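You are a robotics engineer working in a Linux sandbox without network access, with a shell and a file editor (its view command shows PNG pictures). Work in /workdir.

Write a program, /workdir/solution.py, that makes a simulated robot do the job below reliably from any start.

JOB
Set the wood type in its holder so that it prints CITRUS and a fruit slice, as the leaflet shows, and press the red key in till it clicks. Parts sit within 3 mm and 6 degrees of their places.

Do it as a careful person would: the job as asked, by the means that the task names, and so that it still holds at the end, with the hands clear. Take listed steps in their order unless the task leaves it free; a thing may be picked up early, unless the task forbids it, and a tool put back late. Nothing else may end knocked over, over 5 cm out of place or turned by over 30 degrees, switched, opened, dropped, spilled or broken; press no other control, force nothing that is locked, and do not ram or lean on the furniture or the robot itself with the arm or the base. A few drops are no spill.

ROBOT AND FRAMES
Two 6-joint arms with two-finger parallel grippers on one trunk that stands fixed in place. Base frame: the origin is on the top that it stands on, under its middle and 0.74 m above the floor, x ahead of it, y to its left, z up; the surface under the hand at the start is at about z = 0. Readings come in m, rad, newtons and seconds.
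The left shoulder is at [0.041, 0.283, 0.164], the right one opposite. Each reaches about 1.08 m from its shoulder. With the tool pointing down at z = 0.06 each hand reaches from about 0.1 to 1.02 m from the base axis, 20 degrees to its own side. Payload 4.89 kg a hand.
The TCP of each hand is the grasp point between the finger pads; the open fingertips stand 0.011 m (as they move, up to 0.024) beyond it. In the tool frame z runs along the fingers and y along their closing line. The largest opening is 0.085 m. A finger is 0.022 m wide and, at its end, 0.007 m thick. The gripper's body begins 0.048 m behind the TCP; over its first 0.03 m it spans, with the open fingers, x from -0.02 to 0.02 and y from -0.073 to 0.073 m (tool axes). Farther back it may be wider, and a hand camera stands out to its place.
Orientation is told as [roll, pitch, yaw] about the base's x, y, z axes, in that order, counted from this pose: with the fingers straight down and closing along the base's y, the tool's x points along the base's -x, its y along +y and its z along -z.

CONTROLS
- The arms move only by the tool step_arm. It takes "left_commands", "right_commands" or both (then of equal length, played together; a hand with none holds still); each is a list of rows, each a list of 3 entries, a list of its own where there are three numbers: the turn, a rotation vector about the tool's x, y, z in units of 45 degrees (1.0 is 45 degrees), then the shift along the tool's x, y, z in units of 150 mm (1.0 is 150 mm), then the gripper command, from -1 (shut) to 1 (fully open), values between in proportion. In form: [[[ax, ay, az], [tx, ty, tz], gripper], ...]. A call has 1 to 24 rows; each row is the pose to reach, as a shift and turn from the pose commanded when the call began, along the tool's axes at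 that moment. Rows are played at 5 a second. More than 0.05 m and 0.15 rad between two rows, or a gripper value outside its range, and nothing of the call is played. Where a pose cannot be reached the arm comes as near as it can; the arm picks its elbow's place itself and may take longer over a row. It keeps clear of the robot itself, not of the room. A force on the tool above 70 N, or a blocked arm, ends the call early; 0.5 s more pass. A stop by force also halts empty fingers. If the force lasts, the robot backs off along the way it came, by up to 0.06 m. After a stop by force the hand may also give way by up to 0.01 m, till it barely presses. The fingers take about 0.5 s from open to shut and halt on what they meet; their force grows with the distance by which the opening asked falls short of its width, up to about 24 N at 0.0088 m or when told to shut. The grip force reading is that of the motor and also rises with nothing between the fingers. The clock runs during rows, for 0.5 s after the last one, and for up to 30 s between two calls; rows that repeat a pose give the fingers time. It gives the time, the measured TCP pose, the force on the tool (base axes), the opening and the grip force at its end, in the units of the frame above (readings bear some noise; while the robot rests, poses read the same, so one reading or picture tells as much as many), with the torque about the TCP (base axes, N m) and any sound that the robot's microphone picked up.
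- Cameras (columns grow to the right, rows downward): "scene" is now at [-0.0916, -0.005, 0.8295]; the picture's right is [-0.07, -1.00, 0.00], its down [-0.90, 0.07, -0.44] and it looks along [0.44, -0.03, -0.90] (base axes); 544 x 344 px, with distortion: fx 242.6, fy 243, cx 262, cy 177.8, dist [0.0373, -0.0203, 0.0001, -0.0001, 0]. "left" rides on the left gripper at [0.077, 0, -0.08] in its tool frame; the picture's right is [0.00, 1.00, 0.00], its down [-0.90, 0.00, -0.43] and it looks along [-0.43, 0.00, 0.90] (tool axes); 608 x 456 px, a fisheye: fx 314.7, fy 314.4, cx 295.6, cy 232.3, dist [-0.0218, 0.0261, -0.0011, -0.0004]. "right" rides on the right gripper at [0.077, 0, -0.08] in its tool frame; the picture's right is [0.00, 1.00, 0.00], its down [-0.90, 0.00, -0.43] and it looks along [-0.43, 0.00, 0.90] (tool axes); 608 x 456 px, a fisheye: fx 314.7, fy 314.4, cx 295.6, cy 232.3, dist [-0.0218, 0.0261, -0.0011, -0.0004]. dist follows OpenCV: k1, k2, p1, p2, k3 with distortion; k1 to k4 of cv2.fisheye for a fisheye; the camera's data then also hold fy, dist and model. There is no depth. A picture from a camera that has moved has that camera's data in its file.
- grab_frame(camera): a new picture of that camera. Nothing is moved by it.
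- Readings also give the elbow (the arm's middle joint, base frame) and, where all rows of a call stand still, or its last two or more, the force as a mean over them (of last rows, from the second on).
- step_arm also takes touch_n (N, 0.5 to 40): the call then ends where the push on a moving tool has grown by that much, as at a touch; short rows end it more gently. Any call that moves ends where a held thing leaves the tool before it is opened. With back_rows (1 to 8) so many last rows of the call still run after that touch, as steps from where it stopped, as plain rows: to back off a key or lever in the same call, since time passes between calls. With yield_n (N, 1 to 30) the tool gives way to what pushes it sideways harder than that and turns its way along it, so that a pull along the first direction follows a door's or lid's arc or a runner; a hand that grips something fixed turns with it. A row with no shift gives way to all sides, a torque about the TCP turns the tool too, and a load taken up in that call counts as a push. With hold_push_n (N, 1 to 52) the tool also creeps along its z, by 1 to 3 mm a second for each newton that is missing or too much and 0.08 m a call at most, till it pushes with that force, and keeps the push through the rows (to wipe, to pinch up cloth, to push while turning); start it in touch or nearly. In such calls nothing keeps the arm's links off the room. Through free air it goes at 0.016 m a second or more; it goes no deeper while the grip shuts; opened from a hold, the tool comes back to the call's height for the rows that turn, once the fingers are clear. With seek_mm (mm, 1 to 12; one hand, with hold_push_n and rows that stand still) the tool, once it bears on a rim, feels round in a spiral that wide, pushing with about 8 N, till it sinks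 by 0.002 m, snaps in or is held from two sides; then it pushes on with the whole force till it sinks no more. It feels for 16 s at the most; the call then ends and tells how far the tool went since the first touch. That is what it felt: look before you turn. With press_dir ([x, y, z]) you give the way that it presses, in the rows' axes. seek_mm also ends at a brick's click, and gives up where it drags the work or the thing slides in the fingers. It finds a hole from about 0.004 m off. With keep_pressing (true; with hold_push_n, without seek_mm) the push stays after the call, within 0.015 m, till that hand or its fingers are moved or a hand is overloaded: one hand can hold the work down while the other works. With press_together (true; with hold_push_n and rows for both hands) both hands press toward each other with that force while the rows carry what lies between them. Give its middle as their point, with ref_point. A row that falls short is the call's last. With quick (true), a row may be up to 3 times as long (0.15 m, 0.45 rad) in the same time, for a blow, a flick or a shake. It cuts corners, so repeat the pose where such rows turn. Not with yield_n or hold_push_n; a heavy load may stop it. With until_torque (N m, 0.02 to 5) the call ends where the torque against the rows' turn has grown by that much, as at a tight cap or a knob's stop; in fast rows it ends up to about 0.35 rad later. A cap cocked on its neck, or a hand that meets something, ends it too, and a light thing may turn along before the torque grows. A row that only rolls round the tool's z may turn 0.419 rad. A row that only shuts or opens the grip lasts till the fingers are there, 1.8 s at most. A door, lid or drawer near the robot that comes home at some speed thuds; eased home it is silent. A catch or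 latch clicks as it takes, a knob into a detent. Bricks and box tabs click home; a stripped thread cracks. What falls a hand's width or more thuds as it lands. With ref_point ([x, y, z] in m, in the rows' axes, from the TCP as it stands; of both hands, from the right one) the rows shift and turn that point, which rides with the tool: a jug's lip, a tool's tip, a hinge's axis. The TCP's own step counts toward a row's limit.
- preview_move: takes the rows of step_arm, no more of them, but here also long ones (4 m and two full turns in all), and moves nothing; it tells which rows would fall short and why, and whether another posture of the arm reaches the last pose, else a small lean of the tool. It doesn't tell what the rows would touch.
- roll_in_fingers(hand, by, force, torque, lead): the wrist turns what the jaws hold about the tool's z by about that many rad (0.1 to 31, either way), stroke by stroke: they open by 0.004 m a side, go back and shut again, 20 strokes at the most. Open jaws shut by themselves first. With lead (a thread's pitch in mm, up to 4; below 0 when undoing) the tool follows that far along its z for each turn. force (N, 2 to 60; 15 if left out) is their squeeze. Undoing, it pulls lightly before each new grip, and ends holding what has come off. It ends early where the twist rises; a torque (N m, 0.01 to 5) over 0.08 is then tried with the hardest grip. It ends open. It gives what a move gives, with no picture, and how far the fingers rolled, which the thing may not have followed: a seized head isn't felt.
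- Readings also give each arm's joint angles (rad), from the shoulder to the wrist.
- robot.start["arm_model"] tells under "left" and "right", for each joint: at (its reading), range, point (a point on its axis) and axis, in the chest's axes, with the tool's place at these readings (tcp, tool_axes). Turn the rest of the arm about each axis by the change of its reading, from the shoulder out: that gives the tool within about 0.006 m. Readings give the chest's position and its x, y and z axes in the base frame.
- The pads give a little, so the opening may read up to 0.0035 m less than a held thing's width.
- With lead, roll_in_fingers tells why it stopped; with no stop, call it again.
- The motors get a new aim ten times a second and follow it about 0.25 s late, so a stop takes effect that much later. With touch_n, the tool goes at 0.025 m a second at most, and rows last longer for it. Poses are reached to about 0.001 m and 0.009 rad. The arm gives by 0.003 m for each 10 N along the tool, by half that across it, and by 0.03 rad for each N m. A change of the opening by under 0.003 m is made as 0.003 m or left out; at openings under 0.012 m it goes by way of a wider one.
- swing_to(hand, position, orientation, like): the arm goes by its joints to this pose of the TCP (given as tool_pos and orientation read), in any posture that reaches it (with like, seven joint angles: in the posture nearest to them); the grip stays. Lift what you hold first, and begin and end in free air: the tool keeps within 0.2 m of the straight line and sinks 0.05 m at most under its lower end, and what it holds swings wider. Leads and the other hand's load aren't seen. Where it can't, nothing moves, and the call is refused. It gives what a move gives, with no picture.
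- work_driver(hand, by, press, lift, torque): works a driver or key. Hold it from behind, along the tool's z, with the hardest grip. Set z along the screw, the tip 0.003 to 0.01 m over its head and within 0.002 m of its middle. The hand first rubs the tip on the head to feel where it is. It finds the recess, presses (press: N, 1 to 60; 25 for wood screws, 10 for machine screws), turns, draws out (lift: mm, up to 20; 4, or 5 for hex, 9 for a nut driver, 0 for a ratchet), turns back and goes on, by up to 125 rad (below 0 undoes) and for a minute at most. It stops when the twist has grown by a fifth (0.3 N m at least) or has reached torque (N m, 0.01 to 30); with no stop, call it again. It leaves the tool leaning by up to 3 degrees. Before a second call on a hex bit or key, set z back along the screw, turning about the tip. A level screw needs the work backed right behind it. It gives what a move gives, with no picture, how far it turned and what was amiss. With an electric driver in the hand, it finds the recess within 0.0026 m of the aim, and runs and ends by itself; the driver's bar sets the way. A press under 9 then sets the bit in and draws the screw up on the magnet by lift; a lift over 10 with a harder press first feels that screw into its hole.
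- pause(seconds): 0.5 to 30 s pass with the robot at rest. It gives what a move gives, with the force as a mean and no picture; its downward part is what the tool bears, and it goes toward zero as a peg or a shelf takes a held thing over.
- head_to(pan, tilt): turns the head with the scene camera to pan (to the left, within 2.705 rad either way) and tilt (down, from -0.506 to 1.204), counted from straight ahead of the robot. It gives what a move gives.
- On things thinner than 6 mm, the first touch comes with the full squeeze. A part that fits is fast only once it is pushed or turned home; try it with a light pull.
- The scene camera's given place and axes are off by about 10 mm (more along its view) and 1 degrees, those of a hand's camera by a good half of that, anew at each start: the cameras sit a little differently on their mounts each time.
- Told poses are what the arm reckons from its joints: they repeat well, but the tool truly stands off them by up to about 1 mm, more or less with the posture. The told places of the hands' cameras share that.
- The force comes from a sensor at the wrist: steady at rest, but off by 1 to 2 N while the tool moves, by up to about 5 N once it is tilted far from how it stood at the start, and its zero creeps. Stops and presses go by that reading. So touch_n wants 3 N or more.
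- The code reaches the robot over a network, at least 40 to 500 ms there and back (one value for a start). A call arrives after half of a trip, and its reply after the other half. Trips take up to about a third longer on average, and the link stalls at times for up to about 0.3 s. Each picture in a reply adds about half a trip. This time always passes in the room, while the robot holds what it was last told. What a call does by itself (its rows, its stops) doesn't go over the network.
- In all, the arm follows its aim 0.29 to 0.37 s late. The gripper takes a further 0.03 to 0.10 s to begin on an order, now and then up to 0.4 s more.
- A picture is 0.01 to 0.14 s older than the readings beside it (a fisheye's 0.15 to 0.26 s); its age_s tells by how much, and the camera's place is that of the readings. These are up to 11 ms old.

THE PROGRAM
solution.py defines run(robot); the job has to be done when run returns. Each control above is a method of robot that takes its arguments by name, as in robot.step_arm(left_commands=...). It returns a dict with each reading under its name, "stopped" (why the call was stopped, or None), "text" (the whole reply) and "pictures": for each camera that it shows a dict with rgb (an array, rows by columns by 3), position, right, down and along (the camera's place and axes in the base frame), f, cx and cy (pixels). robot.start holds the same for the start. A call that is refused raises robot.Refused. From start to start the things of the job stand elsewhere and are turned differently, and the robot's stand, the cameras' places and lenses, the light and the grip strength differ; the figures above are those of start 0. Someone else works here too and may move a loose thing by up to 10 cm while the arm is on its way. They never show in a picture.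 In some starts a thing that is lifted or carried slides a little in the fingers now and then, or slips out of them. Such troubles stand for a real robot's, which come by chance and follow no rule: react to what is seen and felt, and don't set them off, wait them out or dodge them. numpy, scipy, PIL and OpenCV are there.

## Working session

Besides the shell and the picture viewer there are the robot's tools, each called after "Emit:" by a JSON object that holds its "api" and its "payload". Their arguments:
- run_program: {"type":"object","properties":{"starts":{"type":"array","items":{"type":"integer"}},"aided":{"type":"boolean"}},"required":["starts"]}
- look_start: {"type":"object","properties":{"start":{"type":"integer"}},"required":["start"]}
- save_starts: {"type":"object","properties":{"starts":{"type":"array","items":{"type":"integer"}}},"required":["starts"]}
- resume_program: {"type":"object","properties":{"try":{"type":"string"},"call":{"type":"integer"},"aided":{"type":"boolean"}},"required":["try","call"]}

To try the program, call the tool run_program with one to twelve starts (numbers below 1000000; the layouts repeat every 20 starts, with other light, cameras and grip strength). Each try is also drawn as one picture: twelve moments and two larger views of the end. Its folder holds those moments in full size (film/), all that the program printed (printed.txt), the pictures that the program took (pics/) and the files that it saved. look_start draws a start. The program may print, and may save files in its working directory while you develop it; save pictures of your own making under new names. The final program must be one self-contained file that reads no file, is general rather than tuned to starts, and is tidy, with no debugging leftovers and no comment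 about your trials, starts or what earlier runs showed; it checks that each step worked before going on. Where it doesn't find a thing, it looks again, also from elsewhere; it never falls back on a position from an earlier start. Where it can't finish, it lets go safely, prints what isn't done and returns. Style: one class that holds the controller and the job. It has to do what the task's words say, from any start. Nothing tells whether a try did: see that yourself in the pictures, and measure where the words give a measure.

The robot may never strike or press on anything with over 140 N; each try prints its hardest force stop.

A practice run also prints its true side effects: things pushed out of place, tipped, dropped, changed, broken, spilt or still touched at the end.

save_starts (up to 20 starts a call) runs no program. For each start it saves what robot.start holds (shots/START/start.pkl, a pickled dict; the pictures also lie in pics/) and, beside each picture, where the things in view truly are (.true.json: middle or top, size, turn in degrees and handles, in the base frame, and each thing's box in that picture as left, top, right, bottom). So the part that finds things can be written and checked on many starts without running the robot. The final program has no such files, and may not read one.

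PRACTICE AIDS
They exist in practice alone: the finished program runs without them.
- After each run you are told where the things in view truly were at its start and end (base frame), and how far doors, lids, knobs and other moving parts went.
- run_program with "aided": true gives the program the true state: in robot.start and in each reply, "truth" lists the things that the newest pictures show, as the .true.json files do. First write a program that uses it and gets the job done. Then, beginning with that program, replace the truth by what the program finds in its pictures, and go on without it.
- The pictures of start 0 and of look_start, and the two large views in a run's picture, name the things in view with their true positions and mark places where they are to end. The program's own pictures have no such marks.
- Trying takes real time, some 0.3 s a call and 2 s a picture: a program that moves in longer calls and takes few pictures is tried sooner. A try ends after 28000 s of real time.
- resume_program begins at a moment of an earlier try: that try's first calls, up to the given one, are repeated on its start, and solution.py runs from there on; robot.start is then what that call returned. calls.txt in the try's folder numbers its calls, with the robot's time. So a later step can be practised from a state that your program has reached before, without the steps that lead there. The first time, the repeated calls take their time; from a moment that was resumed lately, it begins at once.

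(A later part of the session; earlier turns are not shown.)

```bash
cd /workdir; cat vis.py
```

```text
"""Sets wood type in its holder so that it prints CITRUS and a fruit slice, and locks it with the key."""
import itertools
from types import SimpleNamespace as Record

import cv2
import numpy as np
from scipy import ndimage
from scipy.spatial.transform import Rotation

MM = 0.001
UP = np.array([0.0, 0.0, 1.0])

# A part's axes: x along the row, y toward the head of its letter, z toward its face.
WIDTH = {'C': 21, 'I': 13, 'T': 20, 'R': 22, 'U': 23, 'S': 19, 'slice': 30, 'key': 16, 'O': 24, 'E': 18}
ROW = ['C', 'I', 'T', 'R', 'U', 'S', 'slice', 'key']
FOLD = {'I': 2, 'S': 2, 'O': 2, 'key': 2, 'slice': 4}
RELIEF = 3 * MM

# The holder: half length, half width and height of each outline. Its x points to the robot's right.
PLINTH = np.array([120.5, 40.0, 17.0]) * MM
RIM = np.array([90.3, 22.1, 30.7]) * MM
MOUTH = np.array([83.6, 15.5, 30.7]) * MM
BED = 20.8 * MM


def turn(vector):
    return Rotation.from_rotvec(vector).as_matrix()


def wrap(angle):
    return (angle + np.pi) % (2 * np.pi) - np.pi


def unit(v):
    return v / (np.linalg.norm(v, axis=-1, keepdims=True) + 1e-12)


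def heading(v):
    return np.arctan2(v[1], v[0])


def blur(image, sigma):
    return cv2.GaussianBlur(image, (0, 0), sigma)


def closed(mask, size):
    disc = cv2.getStructuringElement(cv2.MORPH_ELLIPSE, (size, size))
    return cv2.morphologyEx(mask.astype(np.uint8), cv2.MORPH_CLOSE, disc) > 0


# ---------------------------------------------------------------- shapes

def arc(x, y, rx, ry, start, end):
    t = np.radians(np.linspace(start, end, 40))
    return np.c_[x + rx * np.cos(t), y + ry * np.sin(t)]


STROKES = {
    'C': [arc(0, 0, 6.6, 10, -130, 130)],
    'I': [[(0, -10), (0, 10)], [(-4.7, 10), (4.7, 10)], [(-4.7, -10), (4.7, -10)]],
    'T': [[(0, -12), (0, 10)], [(-8.2, 10), (8.2, 10)]],
    'R': [[(6.6, -12), (6.6, 12)], np.r_[[(6.6, 10)], arc(-1, 5, 5.2, 5, 90, 270), [(6.6, 0)]],
          [(-0.5, 0), (-6.8, -11)]],
    'U': [np.r_[[(-7, 12)], arc(0, -3, 7, 7, 180, 360), [(7, 12)]]],
    'S': [np.r_[arc(0, 5, 5.6, 5, 155, -90), arc(0, -5, 5.6, 5, 90, 335)[1:]]],
    'O': [arc(0, 0, 8, 10, 0, 200), arc(0, 0, 8, 10, 180, 380)],
    'E': [[(4.8, -12), (4.8, 12)], [(-6.8, 10), (6, 10)], [(-5, 0), (6, 0)], [(-6.8, -10), (6, -10)]],
}


def draw_face(name):
    """The raised, mirrored sign of a block, at ten pixels to the millimetre."""
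    face = np.zeros((401, 401), np.uint8)
    if name == 'slice':
        cv2.circle(face, (200, 200), 125, 1, -1)
    for line in STROKES.get(name, []):
        line = np.array(line, float)
        side = 2 * unit(np.gradient(line, axis=0))[:, ::-1] * [1, -1]
        cv2.fillPoly(face, [np.round(np.r_[line + side, (line - side)[::-1]] * 10 + 200).astype(np.int32)], 1)
    return face


def make_shape(name):
    """A part's box, and the outline of its sign as polygons and as points with normals."""
    half = np.array([WIDTH[name], 30, 20]) * MM / 2
    face = draw_face(name)
    loops, points, normals = [], [np.zeros((0, 2))], [np.zeros((0, 2))]
    for loop in cv2.findContours(face, cv2.RETR_LIST, cv2.CHAIN_APPROX_NONE)[0]:
        loops.append((cv2.approxPolyDP(loop, 2, True)[:, 0] - 200) * 0.1 * MM)
        loop = (loop[:, 0] - 200) * 0.1 * MM
        ahead, behind = unit(np.roll(loop, -10, 0) - loop), unit(loop - np.roll(loop, 10, 0))
        keep = ((ahead * behind).sum(1) > 0.88) & (np.arange(len(loop)) % 10 == 0)
        points.append(loop[keep])
        normals.append(unit(ahead + behind)[keep, ::-1] * [-1, 1])
    corners = np.array(list(itertools.product((-1, 1), repeat=3))) * half
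    return Record(half=half, corners=corners, face=face, loops=loops,
                  points=np.concatenate(points), normals=np.concatenate(normals))


SHAPES = {name: make_shape(name) for name in WIDTH}


def on_sign(shape, points):
    cell = np.clip(np.round(points[..., :2] / (0.1 * MM)).astype(int) + 200, 0, 400)
    return shape.face[cell[..., 1], cell[..., 0]] > 0


def body(name, R, p):
    return Record(name=name, R=np.array(R, float), p=np.array(p, float), stray=False)


def nudged(thing, shift, twist=0 * UP):
    return body(thing.name, turn(twist) @ thing.R, thing.p + shift)


def twins(part):
    """The poses of a part that can't be told from the given one."""
    fold = FOLD.get(part.name, 1)
    turns = [turn(2 * np.pi * k / fold * UP) for k in range(fold)]
    if part.name == 'key':
        turns += [R @ turn([np.pi, 0, 0]) for R in turns]
    return [body(part.name, part.R @ R, part.p) for R in turns]


def box_of(part, margin=0.0):
    relief = 0 if part.name == 'key' else RELIEF / 2
    return part.R, part.p + relief * part.R[:, 2], SHAPES[part.name].half + relief * UP + margin


def holder_boxes(holder, margin=0.0):
    return [(holder.R, holder.p, size + margin) for size in (PLINTH, RIM)]


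def levelled(R):
    """The nearest turn in which a box lies flat."""
    k = np.abs(R[2]).argmax()
    axis = np.cross(R[:, k] * np.sign(R[2, k]), UP)
    return turn(unit(axis) * np.arcsin(np.linalg.norm(axis))) @ R


def rest_height(name, R):
    """The height of a part's middle over a level surface that it lies on."""
    relief = RELIEF if name != 'key' and R[2, 2] < -0.9 else 0
    return np.abs(R[2]) @ SHAPES[name].half + relief


# ---------------------------------------------------------------- pictures

def make_shot(picture, mount):
    """A hand camera's picture with its geometry, and with colours taken against the table's grey."""
    rgb = picture['rgb'].astype(np.float32)
    pixels = rgb[::4, ::4].reshape(-1, 3)
    pixels = pixels[(pixels.min(1) > 70) & (pixels.max(1) < 240)]
    tint = np.log(pixels[:, ::2] / pixels[:, 1:2])
    mode = np.zeros(2)
    for reach in (0.2, 0.1, 0.05, 0.05):
        near = np.abs(tint - mode).max(1) < reach
        mode = np.median(tint[near], axis=0) if near.any() else mode
    level = np.median(pixels[near, 1]) if near.any() else 150.0
    red, green, blue = cv2.split(rgb / (level * np.exp([mode[0], 0, mode[1]])).astype(np.float32))
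    light, warm = blur((red + green) / 2, 0.6), blur(red - blue, 0.6)
    grey = ((np.abs(warm) < 0.1) & (np.abs(blur(red - green, 1)) < 0.07) & (light > 0.55)).astype(np.float32)
    shine = light - (blur(light * grey, 12) + 0.01) / (blur(grey, 12) + 0.01)
    u, _, vt = np.linalg.svd(np.array([picture['right'], picture['down'], picture['along']], float).T)
    shot = Record(told=(u @ vt, np.array(picture['position'], float)), dist=np.array(picture['dist'], float),
                  f=np.array([picture['f'], picture['fy']]), c=np.array([picture['cx'], picture['cy']]),
                  size=np.array(rgb.shape[1::-1]), rgb=rgb, blinds=[], light=light, warm=warm, lit=light + warm,
                  red=blur(np.maximum(red - 2 * green + blue, 0), 0.6), wood=warm + np.maximum(shine, 0),
                  table=grey * (np.abs(shine) < 0.15))
    set_mount(shot, mount)
    return shot


def set_mount(shot, mount):
    """Corrects the camera's told pose by a shift and a turn in its own axes."""
    R, p = shot.told
    shot.R, shot.p = R @ turn(mount[3:]), p + R @ mount[:3]


def project(shot, points):
    q = (points - shot.p) @ shot.R
    r = np.hypot(q[..., 0], q[..., 1]) + 1e-12
    t = np.minimum(np.arctan2(r, q[..., 2]), 1.5)
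    stretch = t * np.polyval(np.r_[shot.dist[::-1], 1], t * t) / r
    return q[..., :2] * stretch[..., None] * shot.f + shot.c


def in_frame(shot, pixels, margin=4):
    inside = (pixels > margin).all(-1) & (pixels < shot.size - 1 - margin).all(-1)
    return inside & (np.linalg.norm((pixels - shot.c) / shot.f, axis=-1) < 1.0)


def sample(image, pixels, how=cv2.INTER_LINEAR):
    pixels = pixels.astype(np.float32)
    return cv2.remap(image, pixels[..., 0], pixels[..., 1], how)


def crosses_box(start, ends, R, p, half):
    """Whether the lines from start to ends pass through a box."""
    a, d = (start - p) @ R, (ends - start) @ R
    d = np.where(np.abs(d) < 1e-9, 1e-9, d)
    near, far = (-half - a) / d, (half - a) / d
    enter, leave = np.minimum(near, far).max(-1), np.maximum(near, far).min(-1)
    return (enter < leave) & (enter < 1) & (leave > 0)


def in_sight(shot, points, blinds=()):
    seen = in_frame(shot, project(shot, points))
    for box in [*shot.blinds, *blinds]:
        seen &= ~crosses_box(shot.p, points, *box)
    return seen


def level_grid(low, high, step, z):
    x, y = np.meshgrid(np.arange(low[0], high[0], step), np.arange(low[1], high[1], step), indexing='ij')
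    return np.stack([x, y, np.full_like(x, z)], -1)


# ---------------------------------------------------------------- fitting edges
# An edge is (channel, points, tangents, falls), in the body's axes; the channel drops toward falls.

def block_edges(part, shot):
    """The outline of a part's box, and the creases between its upper face and its sides."""
    shape = SHAPES[part.name]
    eye, half = (shot.p - part.p) @ part.R, shape.half
    radius = MM if part.name == 'key' else 0.5 * MM
    edges = []
    for k, si, sj in itertools.product(range(3), (-1, 1), (-1, 1)):
        a, b, tangent = si * np.eye(3)[(k + 1) % 3], sj * np.eye(3)[(k + 2) % 3], np.eye(3)[k]
        middle = (a + b) * half
        view = unit(eye - middle)
        points = middle - radius * (a + b) + np.arange(1.5 * MM - half[k], half[k] - MM, MM)[:, None] * tangent
        if (view @ a > 0) != (view @ b > 0):
            falls = unit(np.cross(view, tangent))
            falls *= np.sign(falls @ (a + b))
            face = a if view @ a > 0 else b
            channel = 'red' if part.name == 'key' else 'lit' if part.R[2] @ face > 0.9 else 'warm'
            points = points + radius * falls
        elif min(view @ a, view @ b) > 0.15 and abs(part.R[2] @ (a - b)) > 0.6:
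            falls = (b - a) * np.sign(part.R[2] @ (a - b))
            channel, points = 'light', points + radius * unit(a + b)
        else:
            continue
        points = points[~behind_sign(shape, eye, points, unit(falls))]
        edges.append((channel, points, np.tile(tangent, (len(points), 1)), np.tile(falls, (len(points), 1))))
    return edges


def sign_edges(part, shot):
    """The outline of the raised sign, where it stands out against the block's face."""
    shape = SHAPES[part.name]
    eye, half = (shot.p - part.p) @ part.R, shape.half
    if not shape.loops or unit(eye - half * UP)[2] < 0.3:
        return []
    normals = np.c_[shape.normals, np.zeros(len(shape.normals))]
    points = np.c_[shape.points, half[2] + np.where(normals @ eye > 0, 0, RELIEF)]
    beside = points + 0.8 * MM * normals
    ground = eye + (beside - eye) * ((half[2] - eye[2]) / (beside[:, 2:] - eye[2]))
    keep = (np.abs(ground[:, :2]) < half[:2]).all(1) & ~behind_sign(shape, eye, beside, 0 * UP)
    return [('lit', points[keep], np.cross(normals, UP)[keep], -normals[keep])]


def part_edges(part, shot):
    return block_edges(part, shot) + sign_edges(part, shot)


def behind_sign(shape, eye, points, across):
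    """Whether the sight lines to points, or just beside them, meet the raised sign."""
    hit = np.zeros(len(points), bool)
    for z, side in itertools.product(shape.half[2] + np.array([0, 0.5, 1]) * RELIEF, (-0.7 * MM, 0.7 * MM)):
        aim = points + side * across
        share = (z - eye[2]) / (aim[:, 2:] - eye[2] + 1e-9)
        hit |= on_sign(shape, eye + (aim - eye) * share) & (share[:, 0] > 0) & (aim[:, 2] < shape.half[2] + RELIEF + MM)
    return hit


def holder_edges(holder, shot):
    eye = (shot.p - holder.p) @ holder.R
    edges = []
    for size, k, side in itertools.product((PLINTH, RIM, MOUTH), (0, 1), (-1, 1)):
        out, tangent = side * np.eye(3)[k], np.eye(3)[1 - k]
        points = size * (out + UP) + np.arange(4 * MM - size[1 - k], size[1 - k] - 3 * MM, 3 * MM)[:, None] * tangent
        facing = unit(eye - points) @ out
        if size is MOUTH:
            channel, falls, keep = 'light', -out, facing < -0.1
        elif size is RIM:
            channel, falls, keep = 'light', out, (facing < 0) | (facing > 0.1)
        else:
            channel, falls = 'warm', out
            keep = (facing < 0) & ~crosses_box(eye, points, np.eye(3), np.zeros(3), RIM + 2 * MM)
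        edges.append((channel, points[keep], np.tile(tangent, (keep.sum(), 1)), np.tile(falls, (keep.sum(), 1))))
    return edges


def match_edges(shot, thing, edges, reach, blinds):
    """Looks across each edge for the step in the picture. Gives points, pixels, normals and how many were sought."""
    found, sought = [np.zeros((0, 7))], 0
    steps = np.arange(-reach - 0.75, reach + 0.8, 0.25)
    for channel, points, tangents, falls in edges:
        world = points @ thing.R.T + thing.p
        seen = in_sight(shot, world, blinds)
        if not seen.any():
            continue
        points, world, tangents, falls = points[seen], world[seen], tangents[seen], falls[seen]
        pixels = project(shot, world)
        along = unit(project(shot, world + 1e-4 * tangents @ thing.R.T) - pixels)
        across = along[:, ::-1] * [1, -1]
        across *= np.sign(((project(shot, world + 1e-4 * falls @ thing.R.T) - pixels) * across).sum(1))[:, None]
        lines = pixels[:, None] + steps[:, None] * across[:, None]
        profile = sum(sample(getattr(shot, channel), lines + s * along[:, None], cv2.INTER_CUBIC) for s in (-0.7, 0.7)) / 2
        drop = profile[:, :-4] - profile[:, 4:]
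        before, peak, after = drop[:, :-2], drop[:, 1:-1], drop[:, 2:]
        merit = np.where((peak >= before) & (peak > after), peak, 0) * np.exp(-0.5 * (steps[3:-3] / reach) ** 2)
        rows, best = np.arange(len(points)), merit.argmax(1)
        before, peak, after = before[rows, best], peak[rows, best], after[rows, best]
        offset = steps[3:-3][best] + 0.125 * (before - after) / np.minimum(before - 2 * peak + after, -1e-9)
        found.append(np.c_[points, pixels + offset[:, None] * across, across][merit.max(1) > 0.03])
        sought += len(points)
    found = np.concatenate(found)
    return found[:, :3], found[:, 3:5], found[:, 5:], sought


def align(shots, place, spread, edges_of, reaches, blinds=()):
    """Finds the parameters, expected near zero within spread, for which place puts a body on its edges in the shots.

    Gives the body, the parameters and the share of its edges that were found where they belong."""
    spread = np.array(spread, float)
    x = np.zeros(len(spread))
    for reach in reaches:
        thing = place(x)
        matches = [match_edges(shot, thing, edges_of(thing, shot), reach, blinds) for shot in shots]

        def misses(x):
            thing = place(x)
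            return np.concatenate([((project(shot, points @ thing.R.T + thing.p) - pixels) * across).sum(1)
                                   for shot, (points, pixels, across, _) in zip(shots, matches)])

        for _ in range(4):
            miss = misses(x)
            slopes = np.array([(misses(x + 1e-3 * step) - miss) / 1e-3 for step in np.diag(spread)])
            weighted = slopes / (1 + (miss / (0.3 + 0.15 * reach)) ** 2)
            x = x - spread * np.linalg.solve(weighted @ slopes.T + 4 * np.eye(len(x)), weighted @ miss + 4 * x / spread)
    support = (np.abs(misses(x)) < 0.8).sum() / max(20, sum(match[3] for match in matches))
    return place(x), x, support


def fit_standing(shots, thing, reaches=(3, 2, 1.5), blinds=(), spread=(3 * MM, 3 * MM, 0.1)):
    """Refines the place and heading of a thing that keeps its height."""
    edges_of = holder_edges if thing.name == 'holder' else part_edges
    thing, _, support = align(shots, lambda x: nudged(thing, [x[0], x[1], 0], x[2] * UP), spread, edges_of, reaches, blinds)
    thing.support = support
    return thing


# ---------------------------------------------------------------- the holder

def spot_holder(shot, blinds):
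    """The holder, with its name plate toward the robot, if the picture shows the whole of it."""
    step, half = 3 * MM, 48
    grid = level_grid((-0.05, -0.5), (0.62, 0.5), step, 0.024)
    pixels = project(shot, grid)
    brown = np.clip(sample(shot.warm, pixels) / 0.15, 0, 1)
    brass = np.clip(sample(shot.light + shot.warm / 2, pixels) - 0.8, 0, 0.7)
    cells = level_grid((-half * step,) * 2, ((half + 0.5) * step,) * 2, step, 0)
    best = (0, None)
    for yaw in np.radians(np.arange(-177, 0, 3)):
        local = np.abs(cells @ turn(yaw * UP))[..., :2]
        outer, inner = [(local < size[:2]).all(-1).astype(np.float32) for size in (PLINTH, RIM)]
        ring = (local < PLINTH[:2] + 0.02).all(-1) - outer

        def contrast(image, plus, minus):
            return cv2.filter2D(image, -1, plus / plus.sum() - minus / minus.sum(), borderType=cv2.BORDER_CONSTANT)

        score = contrast(brown, outer - inner, ring) + contrast(brass, inner, outer - inner)
        if score.max() > best[0]:
            best = (score.max(), body('holder', turn(yaw * UP), grid.reshape(-1, 3)[score.argmax()] * [1, 1, 0]))
    if best[0] < 0.8:
        return None
    guesses = [nudged(best[1], shift * MM * best[1].R[:, 0]) for shift in (0, -10, 10, -20, 20)]
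    fits = [align([shot], lambda x: nudged(guess, x[:3], x[3] * UP), [5 * MM, 5 * MM, 8 * MM, 0.05], holder_edges,
                  (6, 4, 2, 2), blinds) for guess in guesses]
    holder, _, support = max(fits, key=lambda fit: fit[2])
    ends = np.array(list(itertools.product((-1, 1), (-1, 1), (1,)))) * PLINTH @ holder.R.T + holder.p
    holder.support = support
    return holder if support > 0.85 and in_frame(shot, project(shot, ends)).all() else None


def calibrate(shots, holder, blinds):
    """The camera's mounting and the holder's place, from pictures of the holder taken with different turns."""
    mount = np.zeros(6)
    for count in range(1, len(shots) + 1):
        for reaches in ((9, 6, 4), (3, 2, 1.5)):
            def place(x):
                for shot in shots:
                    set_mount(shot, mount + x[3:])
                return nudged(holder, [x[0], x[1], 0], x[2] * UP)

            holder, x, support = align(shots[:count], place, [5 * MM] * 2 + [0.03] + [5 * MM] * 3 + [0.01] * 3,
                                       holder_edges, reaches, blinds)
            mount = mount + x[3:]
    holder.support = support
    return mount, holder


# ---------------------------------------------------------------- recognising parts

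def portrait(shot, centre, reach):
    """The pixels of a square patch, a millimetre to the cell, that faces the camera at centre."""
    along = unit(centre - shot.p)
    right = unit(np.cross(shot.R[:, 1], along))
    frame = np.c_[right, np.cross(along, right), along]
    steps = (np.arange(2 * reach) + 0.5 - reach) * MM
    points = centre + steps[None, :, None] * frame[:, 0] + steps[:, None, None] * frame[:, 1]
    return frame, points, project(shot, points)


def render(part, eye, frame, centre, reach):
    """A part as portrait shows it: 1 for bare wood or the key's red, 0 for the sign and the background."""
    shape = SHAPES[part.name]
    A, b = part.R.T @ frame, (part.p - eye) @ frame
    scale = 3 * np.linalg.norm(centre - eye) / MM

    def flat(points):
        q = points @ A + b
        return np.round((q[:, :2] / q[:, 2:] * scale + 3 * reach - 0.5) * 8).astype(np.int32)

    canvas = np.zeros((6 * reach, 6 * reach), np.uint8)
    cv2.fillConvexPoly(canvas, cv2.convexHull(flat(shape.corners)), 255, shift=3)
    if shape.loops and (eye - part.p) @ part.R[:, 2] > shape.half[2]:
        for z in shape.half[2] + np.array([0, 0.5, 1]) * RELIEF:
            cv2.fillPoly(canvas, [flat(np.c_[loop, np.full(len(loop), z)]) for loop in shape.loops], 0, shift=3)
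    return cv2.resize(canvas, (2 * reach, 2 * reach), interpolation=cv2.INTER_AREA).astype(np.float32) / 255


def likeness(shot, blinds, centre, poses, slack):
    """For each pose, how well it matches the picture near centre, and the shift that it needs."""
    reach = 24
    frame, points, pixels = portrait(shot, centre, reach + slack)
    patch = np.clip(sample(shot.red if poses[0].name == 'key' else shot.wood, pixels), -0.1, 0.45)
    seen = in_sight(shot, shot.p + 1.5 * (points - shot.p), blinds).astype(np.float32)
    smear = max(0.8, np.linalg.norm(centre - shot.p) / shot.f[0] / MM)
    models = np.array([blur(render(pose, shot.p, frame, centre, reach), smear).ravel() for pose in poses])
    values, weights = [np.lib.stride_tricks.sliding_window_view(image, (2 * reach,) * 2).reshape(-1, 4 * reach ** 2)
                       for image in (patch, seen)]
    count = weights.sum(1) + 1
    values = (values - ((values * weights).sum(1) / count)[:, None]) * weights
    covered = models @ weights.T
    spread = (models ** 2 @ weights.T - covered ** 2 / count) * (values ** 2).sum(1)
    scores = models @ values.T / np.sqrt(spread + 1) * (covered > 0.65 * models.sum(1)[:, None])
    row, column = np.divmod(scores.argmax(1), 2 * slack + 1)
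    return scores.max(1), np.c_[column - slack, row - slack] * MM @ frame[:, :2].T


def seeds(shot, blinds, reach):
    """Places on the table where the picture shows a patch of about a part's size, and whether that is red."""
    grid = level_grid(shot.p[:2] - reach, shot.p[:2] + reach, 2 * MM, 0.016)
    pixels = project(shot, grid)
    wood = (sample(shot.wood, pixels) > 0.2) & in_sight(shot, grid, blinds)
    signs = (sample(shot.table, pixels) < 0.5) & closed(wood, 17)
    mask = ndimage.binary_fill_holes(closed(wood, 7) | signs).astype(np.float32)
    blob = blur(mask, 5) - blur(mask, 11)
    peaks = (blob == ndimage.maximum_filter(blob, 11)) & (blob > 0.12)
    peaks &= np.linalg.norm(grid[..., :2] - shot.p[:2], axis=-1) < reach
    peaks &= ndimage.distance_transform_edt(in_sight(shot, grid)) > 11
    red, warm = blur(sample(shot.red, pixels), 2), blur(sample(shot.warm, pixels), 2)
    return list(zip(grid[peaks], (red > np.maximum(0.15, 0.4 * warm))[peaks]))


def resting_poses(name, centre, lying):
    """The ways a part can stand at centre: face up, or else on each of its other sides."""
    if name == 'key':
        tips = [(0, 0, 0), (0, 1, 0)] + ([(1, 0, 0)] if lying else [])
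    else:
        tips = [(0, 0, 0)] + ([(0, 1, 0), (0, -1, 0), (1, 0, 0), (-1, 0, 0), (0, 2, 0)] if lying else [])
    for tip in tips:
        R = turn(np.array(tip) * np.pi / 2)
        fold = FOLD.get(name, 1) if name == 'key' or not any(tip) else 1
        for yaw in np.radians(np.arange(0, 360 / fold, 10)):
            yield body(name, turn(yaw * UP) @ R, [centre[0], centre[1], rest_height(name, R)])


def recognise(shot, blinds, centre, names, fallen=()):
    """The parts among names that best explain the picture near centre, each with a score of up to 1."""
    poses = [pose for name in names for pose in resting_poses(name, centre, name in fallen)]
    scores, shifts = likeness(shot, blinds, centre, poses, 7)
    guesses, fits = [], []
    for k in np.argsort(-scores)[:30]:
        guess = poses[k]
        if len(fits) == 4 or scores[k] < max(0.6, scores.max() - 0.1):
            break
        if any(other.name == guess.name and np.trace(other.R.T @ guess.R) > 2.8 for other in guesses):
            continue
        guesses.append(guess)
        ray = guess.p + shifts[k] - shot.p
        fit = fit_standing([shot], body(guess.name, guess.R, shot.p + ray * (guess.p[2] - shot.p[2]) / ray[2]), blinds=blinds)
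        fit.score = likeness(shot, blinds, fit.p, [fit], 0)[0][0]
        fits.append(fit)
    fits.sort(key=lambda fit: -fit.score - 0.2 * fit.support)
    return fits


def novelty(shot, empty, grid, blinds):
    """Along the sight lines through a level grid: 1 where something has come that the empty picture lacks, else -1.

    It is 0 where the view is barred."""
    now, before = project(shot, grid), project(empty, grid)
    change = []
    for channel in ('light', 'warm'):
        new, old = sample(getattr(shot, channel), now), sample(getattr(empty, channel), before)
        change.append(np.maximum(new - ndimage.maximum_filter(old, 3), ndimage.minimum_filter(old, 3) - new))
    novel = (np.maximum(*change) > 0.12) & (sample(shot.table, now) < 0.5)
    return np.where(novel, 1.0, -1.0) * in_sight(shot, shot.p + 1.3 * (grid - shot.p), blinds)


def fit_stray(views, name, holder, blinds):
    """The part that lies anyhow on the holder or against it, from pairs of pictures with and without it."""
    grid = level_grid((-0.19, -0.11), (0.19, 0.11), MM, 0.03) @ holder.R.T + holder.p
    maps = [novelty(shot, empty, grid, blinds) for shot, empty in views]
    places = np.concatenate([level_grid(-PLINTH - 0.015, PLINTH + 0.015, 3 * MM, z) for z in np.arange(0.012, 0.06, 0.006)])
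    places = places @ holder.R.T + holder.p

    def cells(shot, points):
        through = shot.p + (points - shot.p) * (0.03 - shot.p[2]) / (points[..., 2:] - shot.p[2])
        return ((through - grid[0, 0]) @ holder.R)[..., 1::-1] / MM

    votes = sum(sample(blur(image, 5), cells(shot, places)) for image, (shot, _) in zip(maps, views))
    centre = places.reshape(-1, 3)[votes.argmax()]
    eyes, ends, weights = [], [], []
    for image, (shot, _) in zip(maps, views):
        through = level_grid(centre - 0.036, centre + 0.036, 2 * MM, centre[2])
        weights.append(sample(blur(image, 0.8), cells(shot, through)).ravel())
        ends.append(shot.p + 1.5 * (through.reshape(-1, 3) - shot.p))
        eyes.append(np.tile(shot.p, (len(ends[-1]), 1)))
    weights = np.concatenate(weights)
    eyes, ends, weights = np.concatenate(eyes)[weights != 0], np.concatenate(ends)[weights != 0], weights[weights != 0]

    def worth(part):
        return weights @ crosses_box(eyes, ends, *box_of(part))

    random = np.random.default_rng(0)
    best = [body(name, turn(random.normal(size=3) * 3), centre) for _ in range(40)]
    for spread in np.geomspace(1, 0.1, 14):
        best += [nudged(part, random.normal(size=3) * 4 * MM * spread, random.normal(size=3) * 0.4 * spread)
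                 for part in best * 12]
        best = sorted(best, key=worth, reverse=True)[:30]
    part = best[0]
    inside = crosses_box(eyes, ends, *box_of(part))
    part.score = weights[inside].sum() / max(np.abs(weights[inside]).sum(), 50 * len(views))
    return part


# ---------------------------------------------------------------- the hand
# A pose is [x, y, z, roll, pitch, yaw] of the TCP.

SIDE = {'right': -1, 'left': 1}
DOWN = np.diag([-1.0, 1.0, -1.0])
SPAN = 0.0853


def axes(pose):
    return Rotation.from_euler('xyz', pose[3:]).as_matrix() @ DOWN


def fingertip(opening):
    """How far the fingertips stand beyond the TCP."""
    return np.interp(opening / MM, [0, 30, 43, 64, 85], [24.1, 23.6, 22.2, 18.1, 11]) * MM


def hand_boxes(pose, opening, margin=0.0):
    """Boxes round the pads, their backs, the links, the knuckles, the palm, the wrist and the camera."""
    tip, gap = fingertip(opening) / MM, opening / 2 / MM
    boxes = [((0, side * (gap + out), tip - back), half) for out, back, half in
             ((3.5, 19, (11, 3.5, 19)), (10, 26, (8, 3.5, 19)), (16, 62, (19, 17, 19))) for side in (-1, 1)]
    boxes += [((0, 0, -75), (20, 72, 25)), ((-7, 0, -140), (46, 39, 55)), ((0, 0, -250), (55, 55, 55)),
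              ((75, 0, -96), (26, 16, 22))]
    R = axes(pose)
    return [(R, pose[:3] + R @ middle * MM, np.array(half) * MM + margin) for middle, half in boxes]
```

```bash
cd /workdir; cat ctl.py | head -330
```

```text
def raised(pose, by):
    return pose + [0, 0, by, 0, 0, 0]


def backed(pose, by):
    """The pose raised along the plane of the pads."""
    closing = axes(pose)[:, 1]
    way = UP - closing[2] * closing
    return pose + np.r_[by * way / way[2], 0, 0, 0]


def carried(pose, part, goal):
    """Where a hand that holds part at pose has to be for the part to be at goal."""
    R = goal.R @ part.R.T
    return np.r_[goal.p + R @ (pose[:3] - part.p), Rotation.from_matrix(R @ axes(pose) @ DOWN).as_euler('xyz')]


def grasp_pose(tips, yaw, pitch, width, roll=0.0):
    """The pose that has the middle of the fingertips at tips, once they have closed on width."""
    pose = np.r_[tips, Rotation.from_euler('ZXY', [yaw, roll, pitch]).as_euler('xyz')]
    pose[:3] -= fingertip(width) * axes(pose)[:, 2]
    return pose


def tops(box):
    """Points on the highest face of a box."""
    R, p, half = box
    k = np.abs(R[2]).argmax()
    spans = [[np.sign(R[2, i]) * half[i]] if i == k else np.linspace(-half[i], half[i], int(half[i] / (1.5 * MM)) + 2)
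             for i in range(3)]
    return np.stack(np.meshgrid(*spans), -1).reshape(-1, 3) @ R.T + p


def distance(points, box):
    R, p, half = box
    beyond = np.abs((points - p) @ R) - half
    return (np.linalg.norm(np.maximum(beyond, 0), axis=1) + np.minimum(beyond.max(1), 0)).min(initial=1.0)


# ---------------------------------------------------------------- the job

TRAVEL_Z = 0.088
CLEAR_Z = 0.40
GRIP_HEIGHT = 11.5 * MM
TIP_FROM, TIP_TO = np.radians([-35, 55])
HOLDER_VIEWS = [(-0.07, 0), (0.07, 0), (0, 0.8), (0, 1.57), (0, 2.5), (0, -1.57)]
FIRST_SURVEY = [(0.39, 0.24, 0, 0), (0.39, 0.02, 0, 0), (0.39, -0.22, 0, 0), (0.22, -0.2, 0.25, 0), (0.22, 0, 0.25, 0),
                (0.24, 0.19, 0.25, 0)]
SECOND_SURVEY = [(0.35, 0.32, 0, -0.6), (0.38, 0.13, 0, 0), (0.38, -0.1, 0, 0), (0.36, -0.28, 0, 0.6),
                 (0.2, -0.22, 0.3, 1.2), (0.16, -0.06, 0.3, 0.5), (0.2, 0.1, 0.3, -1.0)]


class Stuck(Exception):
    """The job can't go on."""


class TypeSetter:
    """Works with one hand at a time, while the other arm is swung out of the way."""

    def __init__(self, robot):
        self.robot, self.reply = robot, robot.start
        self.bases = {hand: np.array(robot.start['arm_model'][hand]['point'][0][:2]) for hand in SIDE}
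        self.aims = {hand: np.r_[self.reply[hand + '_tool_pos'], self.reply[hand + '_orientation']] for hand in SIDE}
        self.openings = dict.fromkeys(SIDE, SPAN)
        self.hand, self.cameras = 'right', {}
        self.holder, self.held, self.loose, self.placed = None, None, [], []
        self.last_seen, self.fallen, self.blind_poses = {}, set(), []
        self.key_top, self.clicked = None, False
        self.floor = level_grid((-0.1, -0.65), (0.7, 0.65), 5 * MM, 0)
        self.bare = np.zeros(self.floor.shape[:2], bool)

    # ------------------------------------------------------------ moving

    @property
    def aim(self):
        return self.aims[self.hand]

    @property
    def pose(self):
        pose = np.r_[self.reply[self.hand + '_tool_pos'], self.reply[self.hand + '_orientation']]
        pose[5] = self.aim[5] + wrap(pose[5] - self.aim[5])
        return pose

    @property
    def opening(self):
        return self.reply[self.hand + '_opening']

    def unwound(self, pose):
        """The pose, with its yaw counted so that the wrist stays within its range."""
        wrist = (pose[:3] - 0.242 * axes(pose)[:, 2])[:2] - self.bases[self.hand]
        middle = heading(wrist) + SIDE[self.hand] * np.arcsin(min(1, 0.134 / np.linalg.norm(wrist)))
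        return np.r_[pose[:5], middle + wrap(pose[5] - middle)]

    def rows(self, poses):
        here, grip = axes(self.aim), float(2 * self.openings[self.hand] / SPAN - 1)
        rows, twist = [], np.zeros(3)
        for pose in poses:
            short = Rotation.from_matrix(here.T @ axes(pose)).as_rotvec()
            twist = min(short, short - 2 * np.pi * unit(short), key=lambda way: np.linalg.norm(way - twist))
            rows.append([(twist / (np.pi / 4)).tolist(), (here.T @ (pose[:3] - self.aim[:3]) / 0.15).tolist(), grip])
        return {self.hand + '_commands': rows}

    def path(self, goals, step, twist):
        poses = [self.aim]
        for goal in goals:
            start, way = poses[-1], goal - poses[-1]
            count = int(np.ceil(max(np.linalg.norm(way[:3]) / step, np.linalg.norm(way[3:]) / twist, 1)))
            poses += [start + way * k / count for k in range(1, count + 1)]
        return poses[1:]

    def move(self, *goals, step=0.035, rest=2, **options):
        """Goes through the goals on straight lines. Tells whether nothing stopped the hand."""
        poses = self.path(goals, step, 0.12)
        poses += poses[-1:] * rest
        for first in range(0, len(poses), 24):
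            self.reply = self.robot.step_arm(**self.rows(poses[first:first + 24]), **options)
            self.aims[self.hand] = poses[first:first + 24][-1]
            self.clicked |= any(sound in str(self.reply.get('heard')) for sound in ('snap', 'click'))
            if self.reply['stopped']:
                self.aims[self.hand] = self.pose
                return False
        miss = self.pose - self.aim
        if rest and np.abs(miss[:3]).max() > 3 * MM:
            self.aims[self.hand] = self.pose
        elif rest and not options:
            self.aims[self.hand] = self.aim + miss / 4
        return True

    def rise(self):
        for _ in range(3):
            if self.pose[2] < TRAVEL_Z - 3 * MM:
                self.move(np.r_[self.aim[:2], TRAVEL_Z, self.aim[3:]], step=0.015)

    def route(self, start, goal):
        """The way from start to goal over everything on the table. Near the leaflet, the hand turns over the holder."""
        goal, height = self.unwound(goal), max(start[2], goal[2], TRAVEL_Z)
        high = [np.r_[pose[:2], height, pose[3:]] for pose in (start, goal)]
        stops = high[:1] if start[2] < height - MM else []
        if self.hand in self.cameras and np.linalg.norm((goal - start)[3:]) > 0.3:
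            points = self.obstacles()
            room = [self.room(points[points[:, 2] > 0.06], pose, SPAN) for pose in np.linspace(*high, 12)]
            if min(room) < min(room[0], room[-1], 0):
                stops += [np.r_[self.holder.p[:2], pose[2:]] for pose in high]
        return stops + (high[1:] if goal[2] < height - MM else []) + [goal]

    def travel(self, goal):
        return self.move(*self.route(self.aim, goal)) and np.linalg.norm(self.pose[:3] - goal[:3]) < 8 * MM

    def reaches(self, *goals):
        stops = [self.aim]
        for goal in goals:
            stops += self.route(stops[-1], goal)
        poses = self.path(stops[1:], 1.0, 1.5)
        return len(poses) <= 24 and 'every row is in reach' in self.robot.preview_move(**self.rows(poses))['text']

    def grip(self, opening):
        self.openings[self.hand] = opening
        self.move(self.aim, rest=2)

    def swing(self, angles):
        """Swings the raised arm round its base, outward from straight ahead."""
        side, base = SIDE[self.hand], self.bases[self.hand]
        poses = [np.r_[base + (turn(side * angle * UP) @ [0.42, -side * 0.134, 0])[:2], CLEAR_Z, 0, 0, side * angle]
                 for angle in angles]
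        if not self.move(np.r_[self.aim[:2], CLEAR_Z, self.aim[3:]], *poses, step=0.045, rest=0):
            raise Stuck(f'the {self.hand} arm met something while it was raised')

    def park(self):
        self.swing(np.linspace(0, 2.5, 11))

    def change_hands(self):
        self.travel(self.over_holder(0, 0.2))
        self.park()
        self.hand = 'left' if self.hand == 'right' else 'right'
        self.swing(np.linspace(2.5, 0, 11))
        self.move(self.over_holder(0, CLEAR_Z), rest=0)
        if self.hand not in self.cameras:
            self.find_holder()
        self.holder = self.cameras[self.hand].holder
        self.travel(self.over_holder(0, TRAVEL_Z))

    def over_holder(self, yaw, z):
        return np.r_[self.holder.p[:2], z, 0, 0, yaw]

    # ------------------------------------------------------------ looking

    def look(self):
        picture, camera = self.robot.grab_frame(camera=self.hand)['pictures'][self.hand], self.cameras.get(self.hand)
        shot = make_shot(picture, camera.mount if camera else np.zeros(6))
        shot.blinds = hand_boxes(self.pose, self.opening, MM if camera else 5 * MM)[:7]
        return shot

    def look_from(self, pose):
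        self.openings[self.hand] = SPAN
        self.travel(pose)
        return self.look()

    def find_holder(self):
        """Finds the holder, and from it how this hand's camera sits on its mount."""
        row = [box_of(self.slot(name), 4 * MM) for name in self.placed]
        for x, y in ((0.33, 0), (0.3, -0.1), (0.3, 0.1), (0.38, 0), (0.24, 0)):
            first = self.look_from(np.array([x, y, 0.2, 0, 0.25, 0]))
            holder = spot_holder(first, row)
            if holder is None:
                continue
            side, holder = SIDE[self.hand], body('holder', holder.R, holder.p * [1, 1, 0])
            poses = [np.r_[holder.p + [0, side * y, 0.1], 0, 0, -side * yaw] for y, yaw in HOLDER_VIEWS]
            shots = [self.look_from(pose) for pose in poses]
            mount, holder = calibrate([first] + shots, holder, row)
            if holder.support > 0.75:
                self.cameras[self.hand] = Record(mount=mount, holder=holder, views=list(zip(poses, shots)))
                self.holder = holder
                return
        raise Stuck('the holder was not found')

    def fixtures(self, margin):
        return holder_boxes(self.holder, margin) + [box_of(self.slot(name), margin) for name in self.placed]

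    def note(self, shot, reach=0.22):
        """Remembers the bare table and the loose parts that a picture shows."""
        if self.held:
            shot.blinds.append(box_of(self.in_hand(), 3 * MM))
        blinds = self.fixtures(1.5 * MM)
        near = np.linalg.norm(self.floor[..., :2] - shot.p[:2], axis=-1) < 1.3 * shot.p[2]
        bare = (sample(blur(shot.table, 1), project(shot, self.floor)) > 0.7) & in_sight(shot, self.floor, blinds) & near
        patches = ndimage.label(ndimage.binary_erosion(bare))[0]
        large = (np.bincount(patches.ravel()) > 150)[patches] & (patches > 0)
        self.bare |= ndimage.binary_dilation(large)
        self.loose = [part for part in self.loose if not large[self.cells_near(part.p, 8 * MM)].all()]
        seen = []
        for centre, red in seeds(shot, blinds, min(reach, 1.6 * shot.p[2])):
            names = [name for name in WIDTH if (name == 'key') == red and name not in self.placed]
            fits = recognise(shot, blinds, centre, names, self.fallen) if names else []
            if fits and fits[0].score > (0.92 if red else 0.85) and fits[0].support > 0.68:
                part = fits[0]
                part.merit = part.score + 0.2 * part.support - 0.5 * np.linalg.norm(part.p - shot.p)
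                self.remember(part)
                seen.append(part)
        return seen

    def cells_near(self, point, reach):
        return np.linalg.norm(self.floor[..., :2] - point[:2], axis=-1) < reach

    def cells_under(self, thing):
        half = PLINTH if thing is self.holder else SHAPES[thing.name].half + RELIEF
        return (np.abs((self.floor + thing.p[2] * UP - thing.p) @ thing.R) < half + 15 * MM).all(-1)

    def remember(self, part):
        there = [other for other in self.loose if np.linalg.norm((other.p - part.p)[:2]) < 15 * MM]
        if all(other.merit < part.merit + 0.03 for other in there):
            self.forget(part)
            self.loose.append(part)

    def forget(self, part):
        self.loose = [other for other in self.loose if np.linalg.norm((other.p - part.p)[:2]) >= 15 * MM]

    def known(self, name):
        return max((part for part in self.loose if part.name == name), key=lambda part: part.merit, default=None)

    def survey(self, stops, wanted=None):
        """Looks at the table from each stop, or until the wanted part is seen."""
        for pose in stops:
            if not self.known(wanted) and self.reaches(pose):
                self.note(self.look_from(pose))
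        self.travel(self.over_holder(0, 0.2))

    def stops(self, table):
        side = SIDE[self.hand]
        return [np.array([x, side * y, 0.2, 0, pitch, side * yaw]) for x, y, pitch, yaw in table]

    def search_holder(self, name):
        """Looks whether a part that was lost lies on the holder."""
        views = [(self.look_from(pose), empty) for pose, empty in self.cameras[self.hand].views]
        blinds = self.fixtures(1.5 * MM)[2:] + [box_of(part, 3 * MM) for part in self.loose]
        part = fit_stray(views, name, self.holder, blinds)
        if part.score > 0.4:
            part.stray, part.merit = True, 2
            self.loose.append(part)

    def locate(self, name):
        near = self.last_seen.get(name, self.aim)[:2]
        if not self.known(name) and name in self.fallen and np.linalg.norm(near - self.holder.p[:2]) < 0.2:
            self.search_holder(name)
        for attempt in range(3):
            if not self.known(name):
                if attempt == 2:
                    self.change_hands()
                stops = self.stops(SECOND_SURVEY + (FIRST_SURVEY if attempt or name in self.last_seen else []))
                self.survey(sorted(stops, key=lambda pose: np.linalg.norm(pose[:2] - [0.05, 0] - near)), name)
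            if not self.known(name) and name in self.fallen:
                self.search_holder(name)
        if not self.known(name):
            raise Stuck(f'the {name} was not found')
        self.last_seen[name] = self.known(name).p
        return self.known(name)

    def in_hand(self):
        R = axes(self.pose)
        return body(self.held.name, R @ self.held.R, self.pose[:3] + R @ self.held.p)

    def hold(self, part):
        R = axes(self.pose)
        self.held = body(part.name, R.T @ part.R, R.T @ (part.p - self.pose[:3]))

    def holds(self):
        """Tells whether the part is still between the pads."""
        if self.held and self.reply['stopped']:
            self.grip(0)
        if self.held and self.opening < 8 * MM:
            self.lose(self.held.name)
        return self.held is not None

    def lose(self, name):
        self.fallen.add(name)
        self.last_seen[name] = self.pose[:3]
        self.held, self.key_top = None, None

    def is_set(self, shot, name):
        """Whether the picture shows a block seated at its place in the holder."""
        slot = self.slot(name)
        _, x, support = align([shot], lambda x: nudged(slot, slot.R @ [x[0], x[1], 0], x[2] * UP), [3 * MM, MM, 0.03],
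                              sign_edges, (5, 3, 1.5))
        return support > 0.65 and (np.abs(x) < [2.5 * MM, 2.5 * MM, 0.08]).all()

    # ------------------------------------------------------------ planning

    def obstacles(self, without=None):
        """Points on the tops of all things. Whatever isn't known to be low is taken to rise as a leaflet does."""
```

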